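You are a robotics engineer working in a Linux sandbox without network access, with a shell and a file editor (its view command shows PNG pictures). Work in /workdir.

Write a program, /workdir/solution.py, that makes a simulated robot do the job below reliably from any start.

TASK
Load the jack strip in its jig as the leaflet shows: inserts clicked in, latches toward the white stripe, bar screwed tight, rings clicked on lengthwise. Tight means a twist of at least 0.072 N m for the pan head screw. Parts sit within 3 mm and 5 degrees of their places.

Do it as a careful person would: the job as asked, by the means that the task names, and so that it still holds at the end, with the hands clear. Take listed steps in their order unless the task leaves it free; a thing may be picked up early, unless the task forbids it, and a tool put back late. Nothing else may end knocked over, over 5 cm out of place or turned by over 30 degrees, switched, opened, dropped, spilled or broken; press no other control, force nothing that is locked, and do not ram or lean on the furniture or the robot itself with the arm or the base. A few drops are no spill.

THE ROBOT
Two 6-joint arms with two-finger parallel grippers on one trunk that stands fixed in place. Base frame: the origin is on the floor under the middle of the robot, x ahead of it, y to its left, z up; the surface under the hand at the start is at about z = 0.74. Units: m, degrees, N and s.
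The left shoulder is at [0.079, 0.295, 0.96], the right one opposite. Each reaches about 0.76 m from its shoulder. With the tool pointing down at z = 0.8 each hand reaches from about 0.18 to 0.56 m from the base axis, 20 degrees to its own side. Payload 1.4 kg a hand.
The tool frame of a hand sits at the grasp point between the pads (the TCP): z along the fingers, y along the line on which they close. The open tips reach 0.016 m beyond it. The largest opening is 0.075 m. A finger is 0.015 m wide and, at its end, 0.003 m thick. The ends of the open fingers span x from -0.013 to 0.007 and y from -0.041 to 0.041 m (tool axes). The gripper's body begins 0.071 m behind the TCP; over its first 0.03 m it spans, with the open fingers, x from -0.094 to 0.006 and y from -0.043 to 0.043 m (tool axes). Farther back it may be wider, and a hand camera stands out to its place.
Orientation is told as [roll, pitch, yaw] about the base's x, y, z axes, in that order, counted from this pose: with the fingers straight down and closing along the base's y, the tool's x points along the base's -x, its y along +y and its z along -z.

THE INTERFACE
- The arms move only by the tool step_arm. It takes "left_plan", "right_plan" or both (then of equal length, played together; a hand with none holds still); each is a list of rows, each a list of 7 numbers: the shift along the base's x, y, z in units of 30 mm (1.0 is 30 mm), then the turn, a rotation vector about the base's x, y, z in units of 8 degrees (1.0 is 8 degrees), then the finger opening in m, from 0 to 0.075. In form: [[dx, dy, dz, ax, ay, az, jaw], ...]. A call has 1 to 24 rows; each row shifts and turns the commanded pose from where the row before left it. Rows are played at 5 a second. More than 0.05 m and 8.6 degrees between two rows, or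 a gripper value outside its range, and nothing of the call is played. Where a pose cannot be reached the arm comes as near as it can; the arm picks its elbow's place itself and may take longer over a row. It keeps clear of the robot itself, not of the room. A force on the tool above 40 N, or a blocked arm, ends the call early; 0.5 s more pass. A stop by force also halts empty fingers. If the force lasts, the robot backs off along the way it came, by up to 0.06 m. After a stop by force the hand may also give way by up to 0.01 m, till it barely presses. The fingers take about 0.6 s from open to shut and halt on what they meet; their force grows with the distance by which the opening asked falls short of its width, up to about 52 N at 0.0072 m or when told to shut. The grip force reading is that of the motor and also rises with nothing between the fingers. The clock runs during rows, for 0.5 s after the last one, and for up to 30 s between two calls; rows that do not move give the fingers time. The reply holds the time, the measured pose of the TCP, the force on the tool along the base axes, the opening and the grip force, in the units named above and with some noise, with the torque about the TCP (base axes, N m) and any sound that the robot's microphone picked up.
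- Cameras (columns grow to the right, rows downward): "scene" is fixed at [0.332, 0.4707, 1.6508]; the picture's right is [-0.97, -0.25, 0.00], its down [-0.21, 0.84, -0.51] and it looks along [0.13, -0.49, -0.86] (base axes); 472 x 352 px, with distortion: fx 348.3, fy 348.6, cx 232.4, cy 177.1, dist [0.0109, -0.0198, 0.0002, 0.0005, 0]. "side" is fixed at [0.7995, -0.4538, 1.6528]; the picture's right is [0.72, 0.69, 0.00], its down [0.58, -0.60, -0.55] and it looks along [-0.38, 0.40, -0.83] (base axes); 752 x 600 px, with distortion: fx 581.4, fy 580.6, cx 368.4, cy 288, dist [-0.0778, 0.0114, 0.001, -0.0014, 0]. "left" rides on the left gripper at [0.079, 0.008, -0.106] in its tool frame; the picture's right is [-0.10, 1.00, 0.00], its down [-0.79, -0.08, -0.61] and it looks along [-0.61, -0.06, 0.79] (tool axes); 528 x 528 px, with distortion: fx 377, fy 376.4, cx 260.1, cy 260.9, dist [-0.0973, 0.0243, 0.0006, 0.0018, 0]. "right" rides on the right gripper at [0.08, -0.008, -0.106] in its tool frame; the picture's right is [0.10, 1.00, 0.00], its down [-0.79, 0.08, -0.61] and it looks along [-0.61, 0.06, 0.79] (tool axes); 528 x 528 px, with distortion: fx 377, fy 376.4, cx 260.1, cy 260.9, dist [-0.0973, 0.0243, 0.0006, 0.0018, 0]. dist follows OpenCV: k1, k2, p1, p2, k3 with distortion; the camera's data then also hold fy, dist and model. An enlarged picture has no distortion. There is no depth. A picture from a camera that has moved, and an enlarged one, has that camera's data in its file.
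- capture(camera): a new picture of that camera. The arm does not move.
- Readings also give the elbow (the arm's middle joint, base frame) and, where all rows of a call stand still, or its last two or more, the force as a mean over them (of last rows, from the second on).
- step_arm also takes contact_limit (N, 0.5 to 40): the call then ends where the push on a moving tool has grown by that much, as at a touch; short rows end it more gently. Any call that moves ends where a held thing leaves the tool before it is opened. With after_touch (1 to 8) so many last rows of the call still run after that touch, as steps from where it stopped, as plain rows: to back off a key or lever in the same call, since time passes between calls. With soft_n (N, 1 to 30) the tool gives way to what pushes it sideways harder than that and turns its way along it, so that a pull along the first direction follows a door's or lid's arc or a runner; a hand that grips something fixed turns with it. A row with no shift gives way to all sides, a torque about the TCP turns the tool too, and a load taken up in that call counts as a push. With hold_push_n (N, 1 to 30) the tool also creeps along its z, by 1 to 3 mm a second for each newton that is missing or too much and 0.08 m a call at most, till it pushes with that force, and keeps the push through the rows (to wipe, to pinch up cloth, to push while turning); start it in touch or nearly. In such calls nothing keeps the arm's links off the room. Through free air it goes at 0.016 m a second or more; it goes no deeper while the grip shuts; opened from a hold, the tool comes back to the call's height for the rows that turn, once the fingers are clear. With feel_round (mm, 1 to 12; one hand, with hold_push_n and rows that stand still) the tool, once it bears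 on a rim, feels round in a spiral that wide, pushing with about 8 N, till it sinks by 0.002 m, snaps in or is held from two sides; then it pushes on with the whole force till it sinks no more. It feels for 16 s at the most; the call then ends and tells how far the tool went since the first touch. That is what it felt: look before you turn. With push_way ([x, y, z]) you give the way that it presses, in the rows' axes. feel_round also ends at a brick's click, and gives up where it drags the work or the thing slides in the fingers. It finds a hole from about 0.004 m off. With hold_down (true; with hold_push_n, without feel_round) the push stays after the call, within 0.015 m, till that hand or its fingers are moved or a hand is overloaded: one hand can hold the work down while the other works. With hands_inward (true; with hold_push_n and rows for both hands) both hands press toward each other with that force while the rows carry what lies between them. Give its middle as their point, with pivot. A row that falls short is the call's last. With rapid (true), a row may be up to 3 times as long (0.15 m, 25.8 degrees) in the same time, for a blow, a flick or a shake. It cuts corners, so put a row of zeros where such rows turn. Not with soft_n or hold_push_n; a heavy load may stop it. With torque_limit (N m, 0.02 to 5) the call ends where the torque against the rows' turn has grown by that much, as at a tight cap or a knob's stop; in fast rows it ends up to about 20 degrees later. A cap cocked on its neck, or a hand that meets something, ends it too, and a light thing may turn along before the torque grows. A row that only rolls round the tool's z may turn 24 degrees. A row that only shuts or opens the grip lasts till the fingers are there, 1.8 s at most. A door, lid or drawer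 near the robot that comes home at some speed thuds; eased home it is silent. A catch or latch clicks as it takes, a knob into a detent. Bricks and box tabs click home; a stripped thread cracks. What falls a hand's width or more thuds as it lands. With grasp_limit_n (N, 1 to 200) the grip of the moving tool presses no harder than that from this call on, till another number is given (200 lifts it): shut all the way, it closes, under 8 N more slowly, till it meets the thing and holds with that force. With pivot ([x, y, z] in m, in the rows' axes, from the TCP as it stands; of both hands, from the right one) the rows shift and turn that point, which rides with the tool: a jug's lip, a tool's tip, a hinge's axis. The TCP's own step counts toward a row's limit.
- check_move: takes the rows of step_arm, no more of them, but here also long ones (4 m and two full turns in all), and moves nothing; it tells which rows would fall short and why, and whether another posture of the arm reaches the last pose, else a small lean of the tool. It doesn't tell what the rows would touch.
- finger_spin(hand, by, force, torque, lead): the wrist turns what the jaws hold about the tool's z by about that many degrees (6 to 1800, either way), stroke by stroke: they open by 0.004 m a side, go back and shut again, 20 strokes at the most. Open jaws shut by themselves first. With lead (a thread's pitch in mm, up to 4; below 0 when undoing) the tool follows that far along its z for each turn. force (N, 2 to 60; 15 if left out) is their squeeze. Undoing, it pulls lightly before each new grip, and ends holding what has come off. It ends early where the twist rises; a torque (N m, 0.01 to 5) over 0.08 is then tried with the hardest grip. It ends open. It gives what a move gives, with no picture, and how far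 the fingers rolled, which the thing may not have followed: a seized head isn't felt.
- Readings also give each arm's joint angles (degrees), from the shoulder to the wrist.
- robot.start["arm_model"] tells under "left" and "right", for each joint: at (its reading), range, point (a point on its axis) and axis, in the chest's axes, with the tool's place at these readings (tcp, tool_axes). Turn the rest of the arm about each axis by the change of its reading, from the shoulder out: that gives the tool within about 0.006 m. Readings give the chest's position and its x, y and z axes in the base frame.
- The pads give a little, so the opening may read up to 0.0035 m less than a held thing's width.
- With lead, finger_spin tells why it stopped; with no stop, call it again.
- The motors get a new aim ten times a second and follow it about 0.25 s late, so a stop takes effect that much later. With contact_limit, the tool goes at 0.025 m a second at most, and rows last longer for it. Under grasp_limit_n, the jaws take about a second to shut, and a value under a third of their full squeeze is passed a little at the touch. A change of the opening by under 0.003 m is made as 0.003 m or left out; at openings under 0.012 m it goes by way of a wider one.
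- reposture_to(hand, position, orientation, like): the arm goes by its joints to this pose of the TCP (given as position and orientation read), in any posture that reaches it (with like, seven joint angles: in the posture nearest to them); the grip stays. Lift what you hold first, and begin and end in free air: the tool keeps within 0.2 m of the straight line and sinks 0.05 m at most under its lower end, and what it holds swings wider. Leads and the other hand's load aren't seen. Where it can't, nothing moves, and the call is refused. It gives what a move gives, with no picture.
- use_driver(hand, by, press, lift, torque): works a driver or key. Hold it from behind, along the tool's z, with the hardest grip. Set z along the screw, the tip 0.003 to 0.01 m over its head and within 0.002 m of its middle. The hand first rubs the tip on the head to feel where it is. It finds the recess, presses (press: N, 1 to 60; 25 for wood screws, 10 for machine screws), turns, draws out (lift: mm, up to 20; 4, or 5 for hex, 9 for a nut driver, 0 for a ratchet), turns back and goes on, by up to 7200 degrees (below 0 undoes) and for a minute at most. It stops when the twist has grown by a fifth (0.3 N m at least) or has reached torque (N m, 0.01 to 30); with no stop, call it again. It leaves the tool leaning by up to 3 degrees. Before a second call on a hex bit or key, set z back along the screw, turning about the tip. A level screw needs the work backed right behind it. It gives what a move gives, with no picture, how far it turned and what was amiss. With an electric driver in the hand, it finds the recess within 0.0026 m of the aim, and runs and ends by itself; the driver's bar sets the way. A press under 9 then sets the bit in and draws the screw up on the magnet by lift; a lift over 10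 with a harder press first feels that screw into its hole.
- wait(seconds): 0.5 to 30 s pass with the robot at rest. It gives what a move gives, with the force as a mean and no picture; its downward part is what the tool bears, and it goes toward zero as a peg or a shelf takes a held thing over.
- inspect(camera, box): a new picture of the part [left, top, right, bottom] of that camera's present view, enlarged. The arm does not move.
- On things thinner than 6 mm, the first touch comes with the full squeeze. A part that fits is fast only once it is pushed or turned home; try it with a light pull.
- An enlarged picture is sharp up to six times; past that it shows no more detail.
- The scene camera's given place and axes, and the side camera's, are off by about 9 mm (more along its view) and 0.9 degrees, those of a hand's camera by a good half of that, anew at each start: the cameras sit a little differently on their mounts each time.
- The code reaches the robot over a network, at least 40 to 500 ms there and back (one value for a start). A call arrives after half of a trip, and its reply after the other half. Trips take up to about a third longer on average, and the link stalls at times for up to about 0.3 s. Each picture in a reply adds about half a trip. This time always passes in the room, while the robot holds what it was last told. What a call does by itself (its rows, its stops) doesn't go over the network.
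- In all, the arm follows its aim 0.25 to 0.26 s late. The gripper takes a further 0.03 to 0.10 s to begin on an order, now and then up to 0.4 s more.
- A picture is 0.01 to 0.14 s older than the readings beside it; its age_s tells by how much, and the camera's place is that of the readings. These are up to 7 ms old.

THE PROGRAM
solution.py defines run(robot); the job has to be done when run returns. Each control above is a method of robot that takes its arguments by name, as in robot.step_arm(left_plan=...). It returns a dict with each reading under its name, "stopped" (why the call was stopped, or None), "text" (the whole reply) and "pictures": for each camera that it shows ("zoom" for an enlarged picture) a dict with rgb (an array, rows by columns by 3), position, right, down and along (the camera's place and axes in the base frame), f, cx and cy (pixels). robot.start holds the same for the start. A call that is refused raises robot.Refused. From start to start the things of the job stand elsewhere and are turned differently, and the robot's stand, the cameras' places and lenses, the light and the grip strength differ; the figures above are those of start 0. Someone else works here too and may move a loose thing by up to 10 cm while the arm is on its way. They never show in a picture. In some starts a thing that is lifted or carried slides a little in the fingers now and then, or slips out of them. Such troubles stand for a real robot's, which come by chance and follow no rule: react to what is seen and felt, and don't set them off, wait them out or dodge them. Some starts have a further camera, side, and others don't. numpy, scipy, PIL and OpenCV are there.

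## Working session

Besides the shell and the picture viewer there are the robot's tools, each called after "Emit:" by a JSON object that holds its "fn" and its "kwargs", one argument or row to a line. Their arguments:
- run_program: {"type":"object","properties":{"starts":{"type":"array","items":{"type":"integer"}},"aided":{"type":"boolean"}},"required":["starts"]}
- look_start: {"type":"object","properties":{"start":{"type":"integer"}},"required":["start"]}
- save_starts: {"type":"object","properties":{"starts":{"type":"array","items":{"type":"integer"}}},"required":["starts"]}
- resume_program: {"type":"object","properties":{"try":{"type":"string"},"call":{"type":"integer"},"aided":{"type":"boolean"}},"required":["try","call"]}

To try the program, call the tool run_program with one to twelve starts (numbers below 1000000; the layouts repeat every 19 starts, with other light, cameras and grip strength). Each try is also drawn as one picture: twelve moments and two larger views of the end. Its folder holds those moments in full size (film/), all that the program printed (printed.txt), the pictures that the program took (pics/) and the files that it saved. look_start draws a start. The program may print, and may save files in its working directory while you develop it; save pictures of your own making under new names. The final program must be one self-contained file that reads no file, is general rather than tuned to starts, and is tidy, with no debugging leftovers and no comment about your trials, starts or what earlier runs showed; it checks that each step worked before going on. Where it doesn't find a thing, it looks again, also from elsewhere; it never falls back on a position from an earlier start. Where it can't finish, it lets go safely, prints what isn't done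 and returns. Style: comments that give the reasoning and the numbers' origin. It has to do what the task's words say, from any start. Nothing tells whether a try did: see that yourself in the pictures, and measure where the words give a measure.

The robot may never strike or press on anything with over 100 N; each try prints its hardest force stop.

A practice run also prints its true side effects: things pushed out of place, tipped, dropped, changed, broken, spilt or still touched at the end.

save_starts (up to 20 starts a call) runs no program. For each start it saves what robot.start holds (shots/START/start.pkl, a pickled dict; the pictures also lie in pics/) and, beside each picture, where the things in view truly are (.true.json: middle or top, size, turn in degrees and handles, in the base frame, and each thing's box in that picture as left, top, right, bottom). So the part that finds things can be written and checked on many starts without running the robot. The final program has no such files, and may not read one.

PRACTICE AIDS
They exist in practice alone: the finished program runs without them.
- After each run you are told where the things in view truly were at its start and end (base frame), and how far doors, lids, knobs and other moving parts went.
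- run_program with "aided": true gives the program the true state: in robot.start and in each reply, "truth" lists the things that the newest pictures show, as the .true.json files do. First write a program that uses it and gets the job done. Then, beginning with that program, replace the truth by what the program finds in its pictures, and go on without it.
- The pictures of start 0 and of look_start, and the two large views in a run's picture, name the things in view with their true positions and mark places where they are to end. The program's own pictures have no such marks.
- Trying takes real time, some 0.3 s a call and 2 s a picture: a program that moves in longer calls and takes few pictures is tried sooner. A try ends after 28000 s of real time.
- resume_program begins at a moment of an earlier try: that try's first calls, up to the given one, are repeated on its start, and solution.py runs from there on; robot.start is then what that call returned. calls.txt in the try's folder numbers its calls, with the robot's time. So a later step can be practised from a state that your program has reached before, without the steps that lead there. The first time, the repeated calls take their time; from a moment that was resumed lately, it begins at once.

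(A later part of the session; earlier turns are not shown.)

```bash
cd /workdir && ls -la . src dev runs | head -120 && wc -l src/*.py
```

```text
.:
total 116
drwxr-xr-x  9 agent agent  4096 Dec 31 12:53 .
drwxr-xr-x 22 root  root   4096 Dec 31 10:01 ..
-rw-r--r--  1 agent agent   382 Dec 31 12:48 build.py
drwxr-xr-x  2 agent agent  4096 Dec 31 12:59 dev
-rw-r--r--  1 agent agent   407 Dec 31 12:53 ed.py
-rw-r--r--  1 agent agent   843 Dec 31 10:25 mont.py
drwxr-xr-x  3 agent agent  4096 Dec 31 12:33 old
drwxr-xr-x  2 agent agent  4096 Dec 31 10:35 pics
drwxr-xr-x 19 agent agent  4096 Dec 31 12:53 runs
drwxr-xr-x 21 agent agent  4096 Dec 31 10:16 shots
-rw-r--r--  1 agent agent 59987 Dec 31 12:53 solution.py
drwxr-xr-x  2 agent agent  4096 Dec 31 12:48 src
drwxr-xr-x  3 agent agent  4096 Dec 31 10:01 start0
-rw-r--r--  1 agent agent   506 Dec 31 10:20 tr.py

dev:
total 22788
drwxr-xr-x 2 agent agent     4096 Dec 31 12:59 .
drwxr-xr-x 9 agent agent     4096 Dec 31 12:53 ..
-rw-r--r-- 1 agent agent  5065037 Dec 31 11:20 ba1.pkl
-rw-r--r-- 1 agent agent     2245 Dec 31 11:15 ba1.py
-rw-r--r-- 1 agent agent  5042289 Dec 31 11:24 ba2.pkl
-rw-r--r-- 1 agent agent     2250 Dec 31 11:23 ba2.py
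-rw-r--r-- 1 agent agent   495828 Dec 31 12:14 cal1.pkl
-rw-r--r-- 1 agent agent     1210 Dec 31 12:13 cal1.py
-rw-r--r-- 1 agent agent      782 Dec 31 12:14 cal2.py
-rw-r--r-- 1 agent agent     1909 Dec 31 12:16 cal3.py
-rw-r--r-- 1 agent agent     2206 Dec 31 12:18 cal4.py
-rw-r--r-- 1 agent agent     2207 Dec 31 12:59 cal5.py
-rw-r--r-- 1 agent agent     1008 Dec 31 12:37 col.py
-rw-r--r-- 1 agent agent     2104 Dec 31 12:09 digits.py
-rw-r--r-- 1 agent agent     1179 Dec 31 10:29 e1.py
-rw-r--r-- 1 agent agent     1868 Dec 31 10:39 e2.py
-rw-r--r-- 1 agent agent     1589 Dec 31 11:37 e3.py
-rw-r--r-- 1 agent agent      726 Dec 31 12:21 e4.py
-rw-r--r-- 1 agent agent      347 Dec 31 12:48 e5.py
-rw-r--r-- 1 agent agent     1381 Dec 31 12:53 e6.py
-rw-r--r-- 1 agent agent     1644 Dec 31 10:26 kin.py
-rw-r--r-- 1 agent agent     3743 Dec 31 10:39 lib0.py
-rw-r--r-- 1 agent agent     1676 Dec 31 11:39 mfin.py
-rw-r--r-- 1 agent agent     1187 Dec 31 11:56 mfin2.py
-rw-r--r-- 1 agent agent     2473 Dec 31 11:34 mins.py
-rw-r--r-- 1 agent agent     2265 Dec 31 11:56 mrest.py
-rw-r--r-- 1 agent agent     2761 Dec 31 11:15 mstrip.py
-rw-r--r-- 1 agent agent      565 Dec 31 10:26 reach.py
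-rw-r--r-- 1 agent agent     1127 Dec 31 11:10 tex.py
-rw-r--r-- 1 agent agent 12600128 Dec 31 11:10 tex0.npy
-rw-r--r-- 1 agent agent     4888 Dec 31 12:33 vis.py
-rw-r--r-- 1 agent agent     1938 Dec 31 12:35 w.py

runs:
total 76
drwxr-xr-x 19 agent agent 4096 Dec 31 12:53 .
drwxr-xr-x  9 agent agent 4096 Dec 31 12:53 ..
drwxr-xr-x  4 agent agent 4096 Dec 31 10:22 002_start0
drwxr-xr-x  4 agent agent 4096 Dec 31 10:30 003_start0
drwxr-xr-x  4 agent agent 4096 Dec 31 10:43 004_start1
drwxr-xr-x  4 agent agent 4096 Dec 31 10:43 004_start2
drwxr-xr-x  4 agent agent 4096 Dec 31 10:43 004_start3
drwxr-xr-x  4 agent agent 4096 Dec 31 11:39 005_start5
drwxr-xr-x  4 agent agent 4096 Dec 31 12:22 006_start19
drwxr-xr-x  4 agent agent 4096 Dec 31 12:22 006_start20
drwxr-xr-x  4 agent agent 4096 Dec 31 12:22 006_start21
drwxr-xr-x  4 agent agent 4096 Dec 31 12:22 006_start22
drwxr-xr-x  4 agent agent 4096 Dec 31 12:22 006_start23
drwxr-xr-x  4 agent agent 4096 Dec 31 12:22 006_start24
drwxr-xr-x  4 agent agent 4096 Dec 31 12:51 007_start25
drwxr-xr-x  4 agent agent 4096 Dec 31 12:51 007_start26
drwxr-xr-x  4 agent agent 4096 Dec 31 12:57 008_start25
drwxr-xr-x  4 agent agent 4096 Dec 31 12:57 008_start27
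drwxr-xr-x  4 agent agent 4096 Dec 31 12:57 008_start28

src:
total 88
drwxr-xr-x 2 agent agent  4096 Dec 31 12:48 .
drwxr-xr-x 9 agent agent  4096 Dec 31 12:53 ..
-rw-r--r-- 1 agent agent   172 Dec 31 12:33 00_head.py
-rw-r--r-- 1 agent agent  2316 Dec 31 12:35 05_dev.py
-rw-r--r-- 1 agent agent  1867 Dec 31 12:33 10_geometry.py
-rw-r--r-- 1 agent agent  6307 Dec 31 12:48 20_shapes.py
-rw-r--r-- 1 agent agent  9080 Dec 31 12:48 30_parts.py
-rw-r--r-- 1 agent agent  9423 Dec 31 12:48 40_vision.py
-rw-r--r-- 1 agent agent  2571 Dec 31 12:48 45_colours.py
-rw-r--r-- 1 agent agent 10376 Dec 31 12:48 50_arm.py
-rw-r--r-- 1 agent agent  3202 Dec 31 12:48 60_ground.py
-rw-r--r-- 1 agent agent 13292 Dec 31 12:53 70_bench.py
    8 src/00_head.py
   31 src/05_dev.py
   66 src/10_geometry.py
  129 src/20_shapes.py
  165 src/30_parts.py
  170 src/40_vision.py
   45 src/45_colours.py
  203 src/50_arm.py
   70 src/60_ground.py
  236 src/70_bench.py
 1123 total
```

```bash
cd /workdir && cat src/00_head.py src/05_dev.py src/10_geometry.py src/20_shapes.py src/30_parts.py
```

```text
import itertools

import cv2
import numpy as np
from scipy.optimize import least_squares
from scipy.spatial import ConvexHull
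from scipy.spatial.transform import Rotation

import pickle, time  #DEV
np.set_printoptions(suppress=True, linewidth=250, precision=2)  #DEV
U = np.array([1e3, 1e3, 1e3, 57.3, 57.3, 57.3])  #DEV
DEV = dict(lines=[], pics=[], fits=[], calls=[], clock=0.0, echo=False, n=0)  #DEV
def log(*a):  #DEV
    line = '%6.1f c%d ' % (DEV['clock'], len(DEV['calls'])) + ' '.join('%.2f' % x if isinstance(x, float) else str(x) for x in a)  #DEV
    DEV['lines'].append(line)  #DEV
    if DEV['echo']: print(line)  #DEV
def trace(arm, rows, options):  #DEV
    r = arm.reply  #DEV
    extra = [l for l in r['text'].split('\n') if not l.startswith(('left_', 'right_', 'chest', 'clock', 'left joints', 'right joints'))]  #DEV
    log('  mv', arm.side[0], rows, (arm.tool[:3, 3] * 1e3).round(1), 'lag', (gap(arm.reading, arm.command) * U).round(1), 'F', arm.force, 'T', r[arm.side + '_ft_torque'], 'jaw', arm.opening * 1e3, r[arm.side + '_grasp_force'], options or '', r['stopped'] or '', extra or '')  #DEV
def numbered(arm, data, picture):  #DEV
    picture.number = len(DEV['pics'])  #DEV
    DEV['pics'].append(dict(call=len(DEV['calls']), side=arm.side, data={k: v for k, v in data.items() if k != 'rgb'}, camera=picture.camera, tool=arm.tool, opening=arm.opening))  #DEV
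    return picture  #DEV
def noted(tag, picture, kind, frame, score, others=(), **more):  #DEV
    DEV['fits'].append(dict(tag=tag, pic=picture.number, kind=kind, frame=frame, score=score, others=[(t.kind, t.frame) for t in others], **more))  #DEV
    log('  fit', tag, 'p%d' % picture.number, kind, (gap(frame, np.eye(4)) * U).round(1), float(score), *[v for k, v in more.items() if isinstance(v, (float, str))])  #DEV
class Recorder:  #DEV
    def __init__(s, robot): s.robot, s.start, s.Refused = robot, robot.start, robot.Refused  #DEV
    def __getattr__(s, name):  #DEV
        def call(**k):  #DEV
            r = getattr(s.robot, name)(**k)  #DEV
            DEV['clock'] = r.get('clock') or DEV['clock']  #DEV
            DEV['calls'].append((name, k, dict(r, pictures={c: {a: b for a, b in p.items() if a != 'rgb'} for c, p in r.get('pictures', {}).items()})))  #DEV
            return r  #DEV
        return call  #DEV
    def save(s):  #DEV
        open('log.txt', 'w').write('\n'.join(DEV['lines']) + '\n')  #DEV
        pickle.dump(dict(DEV, start=s.start), open('dev.pkl', 'wb'))  #DEV
# ---------------------------------------------------------------------------
# Poses (4 x 4 matrices, metres)
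# ---------------------------------------------------------------------------

MM = 0.001
X, Y, Z = np.eye(3)
FINGERS_DOWN = np.diag([-1.0, 1.0, -1.0])   # tool axes at orientation [0, 0, 0]


def unit(v):
    return v / np.maximum(np.linalg.norm(v, axis=-1, keepdims=True), 1e-12)


def turn(vector):
    """Rotation matrix of a rotation vector."""
    return cv2.Rodrigues(np.asarray(vector, float))[0]


def turn_vector(matrix):
    return Rotation.from_matrix(matrix).as_rotvec()


def pose(rotation=None, position=(0, 0, 0)):
    out = np.eye(4)
    if rotation is not None:
        out[:3, :3] = rotation
    out[:3, 3] = position
    return out


def shift(x=0.0, y=0.0, z=0.0):
    return pose(None, (x, y, z))


def spin(axis, degrees):
    return pose(turn(np.radians(degrees) * np.asarray(axis)))


def inverse(frame):
    return pose(frame[:3, :3].T, -frame[:3, :3].T @ frame[:3, 3])


def carry(frame, points):
    return np.asarray(points) @ frame[:3, :3].T + frame[:3, 3]


def gap(goal, frame):
    """Shift and rotation vector, in the outer axes, that take frame to goal; also for stacks of frames."""
    rotation = goal[..., :3, :3] @ np.swapaxes(frame[..., :3, :3], -1, -2)
    return np.concatenate([goal[..., :3, 3] - frame[..., :3, 3], turn_vector(rotation)], -1)


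def stepped(frame, step):
    """The opposite of gap: frame after such a shift and rotation."""
    return pose(turn(step[3:]) @ frame[:3, :3], frame[:3, 3] + step[:3])


def angle_between(a, b):
    return np.degrees(np.arccos(np.clip(unit(a) @ unit(b), -1, 1)))


def spread(mm, degrees):
    """Standard deviations of a pose; each part is one number or one for each axis."""
    return np.r_[np.broadcast_to(mm, 3) * MM, np.radians(np.broadcast_to(degrees, 3))]


# ---------------------------------------------------------------------------
# Shapes: unions of convex pieces, given in millimetres
# ---------------------------------------------------------------------------

# Typical colours. They only tell which way the colour should change across an
# edge, so another light or colour cast does no harm.
COLOURS = {
    "table": (118, 135, 114), "black": (55, 55, 58), "white": (215, 215, 210),
    "wood": (185, 145, 85), "blue": (40, 85, 165), "yellow": (190, 160, 30),
    "red": (160, 35, 35), "green": (30, 130, 60), "brass": (165, 130, 45),
    "steel": (155, 153, 152), "orange": (215, 100, 35), "hole": (20, 20, 20),
    "unknown": (110, 110, 110),
}
PAINTS = list(COLOURS)


class Piece:
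    """The convex hull of some points, of one colour."""

    def __init__(self, points, paint, edges=True):
        points = np.asarray(points, float) * MM
        hull = ConvexHull(points)
        self.paint = PAINTS.index(paint)
        self.points = points[hull.vertices]
        self.planes = np.unique(hull.equations.round(7), axis=0)
        self.middle = (points.min(0) + points.max(0)) / 2
        self.radius = np.linalg.norm(points - self.middle, axis=1).max()
        # The hull comes in triangles: only sides between different planes are edges.
        self.edges = [points[np.delete(triangle, corner)]
                      for face, triangle in enumerate(hull.simplices)
                      for corner, other in enumerate(hull.neighbors[face])
                      if edges and other > face
                      and hull.equations[face, :3] @ hull.equations[other, :3] < 0.9999]

    def cast(self, origin, rays):
        slope = rays @ self.planes[:, :3].T + 1e-15
        reach = -(self.planes[:, :3] @ origin + self.planes[:, 3]) / slope
        entries = np.where(slope < 0, reach, -np.inf)
        entry = entries.max(1)
        hit = (entry > 0) & (entry < np.where(slope > 0, reach, np.inf).min(1))
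        return np.where(hit, entry, np.inf), self.planes[entries.argmax(1), :3]


class Lettering:
    """White print on the plane z = 0, from a mask whose rows run along x and columns along y."""

    def __init__(self, mask, corner, step):
        self.paint = PAINTS.index("white")
        self.mask, self.corner, self.step = mask, np.array(corner) * MM, step * MM
        self.height = 0.2 * MM   # the print is on a thin label
        self.edges = []
        for contour in cv2.findContours(mask, cv2.RETR_LIST, cv2.CHAIN_APPROX_NONE)[0]:
            flat = cv2.approxPolyDP(contour, 0.1 / step, True)[:, 0, ::-1] * self.step + self.corner
            loop = np.c_[flat, np.full(len(flat), self.height)]
            self.edges += list(np.stack([loop, np.roll(loop, 1, 0)], 1))
        self.points = np.vstack(self.edges)
        self.middle = self.points.mean(0)
        self.radius = np.linalg.norm(self.points - self.middle, axis=1).max()

    def cast(self, origin, rays):
        reach = (self.height - origin[2]) / (rays[:, 2] + 1e-15)
        cells = ((origin[:2] + reach[:, None] * rays[:, :2] - self.corner) / self.step).round()
        cells = np.clip(cells, 0, np.array(self.mask.shape) - 1).astype(int)
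        hit = (reach > 0) & (self.mask[cells[:, 0], cells[:, 1]] > 0)
        return np.where(hit, reach, np.inf), np.tile(Z, (len(rays), 1))


class Shape:
    def __init__(self, pieces):
        self.pieces = pieces
        self.edges = np.array([edge for piece in pieces for edge in piece.edges])
        self.points = np.vstack([piece.points for piece in pieces])
        self.middles = np.array([piece.middle for piece in pieces])
        self.radii = np.array([piece.radius for piece in pieces])

    def cloud(self, spacing):
        """Points along all edges."""
        return np.vstack([np.linspace(a, b, int(np.linalg.norm(b - a) / spacing) + 2) for a, b in self.edges])

    def cast(self, origin, rays):
        """Distance, paint and face normal where unit rays first meet the shape."""
        distance = np.full(len(rays), np.inf)
        paint = np.zeros(len(rays), int)
        normal = np.zeros((len(rays), 3))
        to_middles = self.middles - origin
        # Only the rays through a piece's bounding ball need the full test.
        passing = (to_middles @ rays.T) ** 2 > ((to_middles ** 2).sum(1) - self.radii ** 2)[:, None]
        for index in np.flatnonzero(passing.any(1)):
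            near = np.flatnonzero(passing[index])
            reach, facing = self.pieces[index].cast(origin, rays[near])
            first = reach < distance[near]
            distance[near[first]], normal[near[first]] = reach[first], facing[first]
            paint[near[first]] = self.pieces[index].paint
        return distance, paint, normal


def block(xs, ys, zs, bevel=0.0):
    """Corner points of a box whose edges are bevelled."""
    corners = np.array(list(itertools.product(xs, ys, zs)), float)
    inward = np.sign(corners.mean(0) - corners) * bevel
    return np.vstack([corners + inward * (1 - axis) for axis in np.eye(3)])


def prism(outline, zs):
    return [(x, y, z) for x, y in outline for z in zs]


def lathe(profile, sides=16, at=(0, 0), phase=0.0):
    """Points of a turned part; profile lists (radius, z)."""
    angles = 2 * np.pi * (np.arange(sides) + phase) / sides
    return [(at[0] + r * np.cos(a), at[1] + r * np.sin(a), z) for r, z in profile for a in angles]


def pierced(xs, ys, at, profile, paint, sides=16, phase=0.0):
    """A plate round a hole, as convex sectors; profile lists the hole's (radius, z)."""
    heights = [min(z for _, z in profile), max(z for _, z in profile)]
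    low, high = np.array([min(xs), min(ys)]) - at, np.array([max(xs), max(ys)]) - at
    corners = np.array(list(itertools.product(xs, ys))) - np.array(at, float)
    pieces = []
    for k in range(sides):
        angles = 2 * np.pi * (np.array([k, k + 1]) + phase) / sides
        ways = np.c_[np.cos(angles), np.sin(angles)] + 1e-12
        rim = [way * np.where(way > 0, high / way, low / way).min() for way in ways]
        rim += [c for c in corners if (np.arctan2(c[1], c[0]) - angles[0]) % (2 * np.pi) < 2 * np.pi / sides]
        wall = [(*(at + r * way), z) for way in ways for r, z in profile]
        pieces.append(Piece(wall + prism(np.add(rim, at), heights), paint))
    return pieces


# ---------------------------------------------------------------------------
# The parts. All sizes were measured by fitting these shapes to close-up
# pictures; the ports' pitch sets the scale.
# ---------------------------------------------------------------------------

# The leaflet: the colour for each of the ports 1 to 10, and its three insert steps.
LOADING = ("blue", "yellow", "white", "blue", "green", "red", "blue", "white", "yellow", "green")
INSERT_STEPS = (("blue",), ("red", "yellow"), ("green", "white"))

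COUNTS = {"bar": 1, "screw": 2, "ring": 2, "holder": 2, **{colour: LOADING.count(colour) for colour in LOADING}}

LENGTHS = {"bar": 238.8, "holder": 100.0}
PITCH = 19.5
PORTS = [(4.5 - port) * PITCH for port in range(10)]
POST = 112.0            # from the strip's middle to each screw
POCKET_FLOOR = 35.3     # the bar rests this high above the plate
NOSE = 7.4              # an insert enters its port this deep
INSERT_TOPS = {"blue": 29.45, "yellow": 29.45, "red": 29.45, "green": 31.5, "white": 19.45}
BAR_HEIGHT, BAR_TAB = 11.0, 3.0
RING_HOLE = 48.6        # from the bar's middle to each ring
SCREW_HEAD, SCREW_SHANK = 4.15, 10.0
RING_PEG = 7.0
FINGERTIP = 12.8        # beyond the tool's origin
WIDE_OPEN = 0.075

# The port numbers as pen strokes, in tenths of a millimetre to the right and upward.
DIGITS = {
    "1": "-17,20 1,29 0,-27 | -17,-27 17,-27",
    "2": "-18,20 -9,28 6,28 14,19 11,6 -15,-17 -21,-27 16,-28",
    "3": "-18,20 -6,29 11,26 15,10 -3,0 16,-10 13,-26 -7,-30 -19,-19",
    "4": "9,-29 10,29 3,28 -24,-14 20,-15",
    "5": "13,28 -16,28 -18,2 3,7 16,-2 13,-23 -5,-29 -20,-19",
    "6": "13,23 2,29 -13,24 -20,0 -13,-25 1,-30 14,-23 15,-2 2,5 -16,-2",
    "7": "-20,29 17,28 -2,-5 -9,-29",
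    "8": "-6,-1 -19,17 -9,29 10,28 16,15 6,5 -19,-7 -15,-27 8,-30 18,-15 5,4",
    "9": "-17,-22 -5,-30 11,-24 18,1 11,25 -4,29 -18,21 -16,-3 7,-6 12,10",
    "0": "-2,29 -14,23 -17,-2 -13,-24 1,-30 13,-22 16,0 13,22 3,29",
}


def port_numbers():
    """Without its numbers the strip looks the same when shifted by one port."""
    corner, step = np.array([-22.0, -100.0]), 0.05
    mask = np.zeros((220, 4000), np.uint8)
    for port, y in enumerate(PORTS):
        number = str(port + 1)
        for place, digit in enumerate(number):
            middle = np.array([-16.75, y - 5.0 * (place - (len(number) - 1) / 2)])
            for stroke in DIGITS[digit].split("|"):
                right, up = np.array([point.split(",") for point in stroke.split()], float).T / 10
                cells = (np.c_[up, -right] + middle - corner) / step
                cv2.polylines(mask, [cells[:, ::-1].round().astype(np.int32)], False, 1, int(1.2 / step))
    return Lettering(mask, corner, step)


def make_strip():
    """Origin: top middle of the plate; x toward the stripe, y toward port 1. With its jig."""
    lead, half_x, half_y, cut = 0.9, 8.17, 7.41, 3.14   # a port, its chamfer and its two keyed corners
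    wall = ((lead, 0), (0, -lead), (0, -8))
    pieces = [port_numbers(),
              Piece(block((14.95, 20.7), (-100.15, 100.15), (-1, 0.05)), "white"),
              Piece(block((-42.65, 42.65), (-150, 150), (-28, -8), 2.5), "wood")]
    for above, below in zip([None] + PORTS, PORTS + [None]):
        rib = [(101.8, 0), (101.8, -8)] if above is None else [(above - half_y - out, z) for out, z in wall]
        rib += [(-101.8, 0), (-101.8, -8)] if below is None else [(below + half_y + out, z) for out, z in wall]
        pieces.append(Piece([(x, y, z) for x in (-12, 12) for y, z in rib], "black"))
    for s in (-1, 1):
        rail = [(22, 0), (22, -8)] + [(half_x + out, z) for out, z in wall]
        pieces.append(Piece([(s * x, y, z) for y in (-101.8, 101.8) for x, z in rail], "black"))
        for y in PORTS:
            key = [(u - half_x, y + s * (half_y - v), z) for out, z in wall
                   for far in [cut + 1.5 - 1.414 * out] for u, v in ((-1.5, -1.5), (far, -1.5), (-1.5, far))]
            pieces.append(Piece(key, "black"))
        floor, top = POCKET_FLOOR, POCKET_FLOOR + 4
        end = [(block((-22, 22), (101.8, 127), (-8, -2)), "black"),
               (block((-11.75, 11.75), (POST - 7.9, POST + 7.9), (-8, 30.4), 1), "black"),
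               (block((-12, 12), (POST - 8, POST + 11.4), (29.4, floor)), "black"),
               ([(x, POST + y, z) for x in (-12, 12) for y, z in
                 ((11.4, floor), (11.4, top), (9.4, top), (7.9, top - 1.5), (7.9, floor))], "black"),
               (block((-35, 35), (127.4, 145), (-10, -0.8), 1.2), "wood"),
               (block((-12, 12), (150, 172), (-28, -24)), "unknown")]   # the bracket that holds the jig down
        for t in (-1, 1):
            end += [([(t * x, POST + y, z) for y in (-8, 7.9) for x, z in
                      ((12, floor), (12, top), (9.85, top), (8.35, top - 1.5), (8.35, floor))], "black"),
                    (block((t * 22.5, t * 35), (102, 127.4), (-10, -0.8), 1.2), "wood")]
        pieces += [Piece(np.multiply(points, (1, s, 1)), paint) for points, paint in end]
    return Shape(pieces)


def make_insert(colour):
    """Origin: middle of the nose's underside; x toward the latch."""
    top = INSERT_TOPS[colour]
    nose = [(x, s * y) for x, y in ((8.05, 7.25), (-5.05, 7.25), (-8.05, 4.25)) for s in (-1, 1)]
    latch = [(x, y, z) for y in (-4.5, 4.5) for x, z in ((9.5, 8.4), (10.8, 8.4), (11.85, 18), (9.5, 18))]
    pieces = [Piece(block((-10.5, 10.5), (-8.2, 8.2), (NOSE, top), 1), colour),
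              Piece(prism(nose, (0, NOSE + 1)), colour), Piece(latch, colour)]
    if colour == "white":       # coax coupler: nut, barrel and core
        pieces += [Piece(lathe([(6.5, top - 1), (6.5, 21.6), (5.7, 22.4)], 6, phase=0.5), "brass"),
                   Piece(lathe([(4.7, top), (4.7, 32.15), (3.5, 33.35)], 10, phase=0.5), "brass"),
                   Piece(lathe([(3.06, top), (3.06, 33.55)], 10, phase=0.5), "white")]
    for s in (-1, 1):
        if colour == "green":   # fibre coupler: two dust caps
            pieces.append(Piece(block((-4.06, 4.06), (s * 0.7, s * 6.3), (top - 1, 32.6), 0.4), "white"))
        elif colour != "white":  # jack: two rows of teeth
            pieces += [Piece(block((x - 1.55, x + 1.55), (s * 2.9, s * 7.9), (top - 1, 30.25), 0.45), "white")
                       for x in np.arange(-2, 3) * 4.2]
            pieces.append(Piece(block((-8.4, 8.4), (s * 3.1, s * 7.7), (top - 1, 29.55)), "black"))
    return Shape(pieces)


def make_bar():
    """Origin: middle of the underside; y along the bar."""
    square = [(1.414 * half, z) for half, z in ((3.27, 0), (3.27, BAR_HEIGHT - 1), (4.27, BAR_HEIGHT))]
    round_hole = [(3.0, 0), (3.0, BAR_TAB - 0.7), (3.7, BAR_TAB)]
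    pieces = []
    for s in (-1, 1):
        pieces += pierced((-8.05, 8.05), (s * 99.7, s * 119.4), (0, s * POST), round_hole, "steel", 12)
        pieces += pierced((-8.05, 8.05), (0, s * 99.7), (0, s * RING_HOLE), square, "steel", 4, 0.5)
    return Shape(pieces)


def make_ring():
    """Origin: middle of the base's underside, above the peg; x along the ring."""
    boxes = [((-15, 15), (-6, 6), (0, 4.1)), ((-3.1, 3.1), (-3.1, 3.1), (-RING_PEG, 2))]
    for s in (-1, 1):
        boxes += [((s * 15, s * 11.05), (-6, 6), (4.1, 22.25)), ((s * 15, s * 1.55), (-6, 6), (22.25, 26.2))]
    return Shape([Piece(block(*box, 0.93), "orange") for box in boxes])


def make_screw():
    """Origin: middle of the head's underside."""
    return Shape([Piece(lathe([(4.5, 0), (4.5, SCREW_HEAD - 1.1), (2.8, SCREW_HEAD)]), "steel"),
                  Piece(lathe([(2.5, -SCREW_SHANK), (2.5, 1)], 12), "steel")])


def make_holder():
    """The block that holds the rings or the screws. Origin: middle of its top; y along it."""
    return Shape([Piece(block((-17, 17), (-50, 50), (-11, 0), 0.3), "wood"),
                  Piece(block((-17, 17), (-72, 72), (-15.5, -10)), "unknown")])   # its foot and brackets


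def finger_pieces(opening, paint):
    """In the tool's frame. The side toward the camera is straight, the back slopes at 45 degrees."""
    def section(up, thick, back_thick, inset=0.0):
        inner, z = opening / MM / 2 - 0.76 + 0.066 * up, FINGERTIP - up
        front, back = 7.0 - 0.033 * up - inset, -5.1 - 1.0 * up
        return [(front, inner, z), (front, inner + thick - 0.7, z), (front - 0.7, inner + thick, z),
                (back, inner, z), (back, inner + back_thick, z)]

    knee = section(24.1, 6.7, 5)
    halves = section(0, 3.1, 3.1, 0.5) + section(0.5, 3.6, 3.6) + knee, knee + section(66, 22.6, 10)
    return [Piece(np.multiply(half, (1, s, 1)), paint) for half in halves for s in (-1, 1)]


def make_hand(opening):
    """What the hand hides from its own camera."""
    body = Piece(block((-94, 6), (-90, 90), (-101, -50)), "unknown")
    return Shape(finger_pieces(opening, "unknown") + [body])


SHAPES = {colour: make_insert(colour) for colour in INSERT_TOPS}
SHAPES.update(strip=make_strip(), bar=make_bar(), ring=make_ring(), screw=make_screw(), holder=make_holder(),
              fingers=Shape(finger_pieces(WIDE_OPEN, "black")))
```

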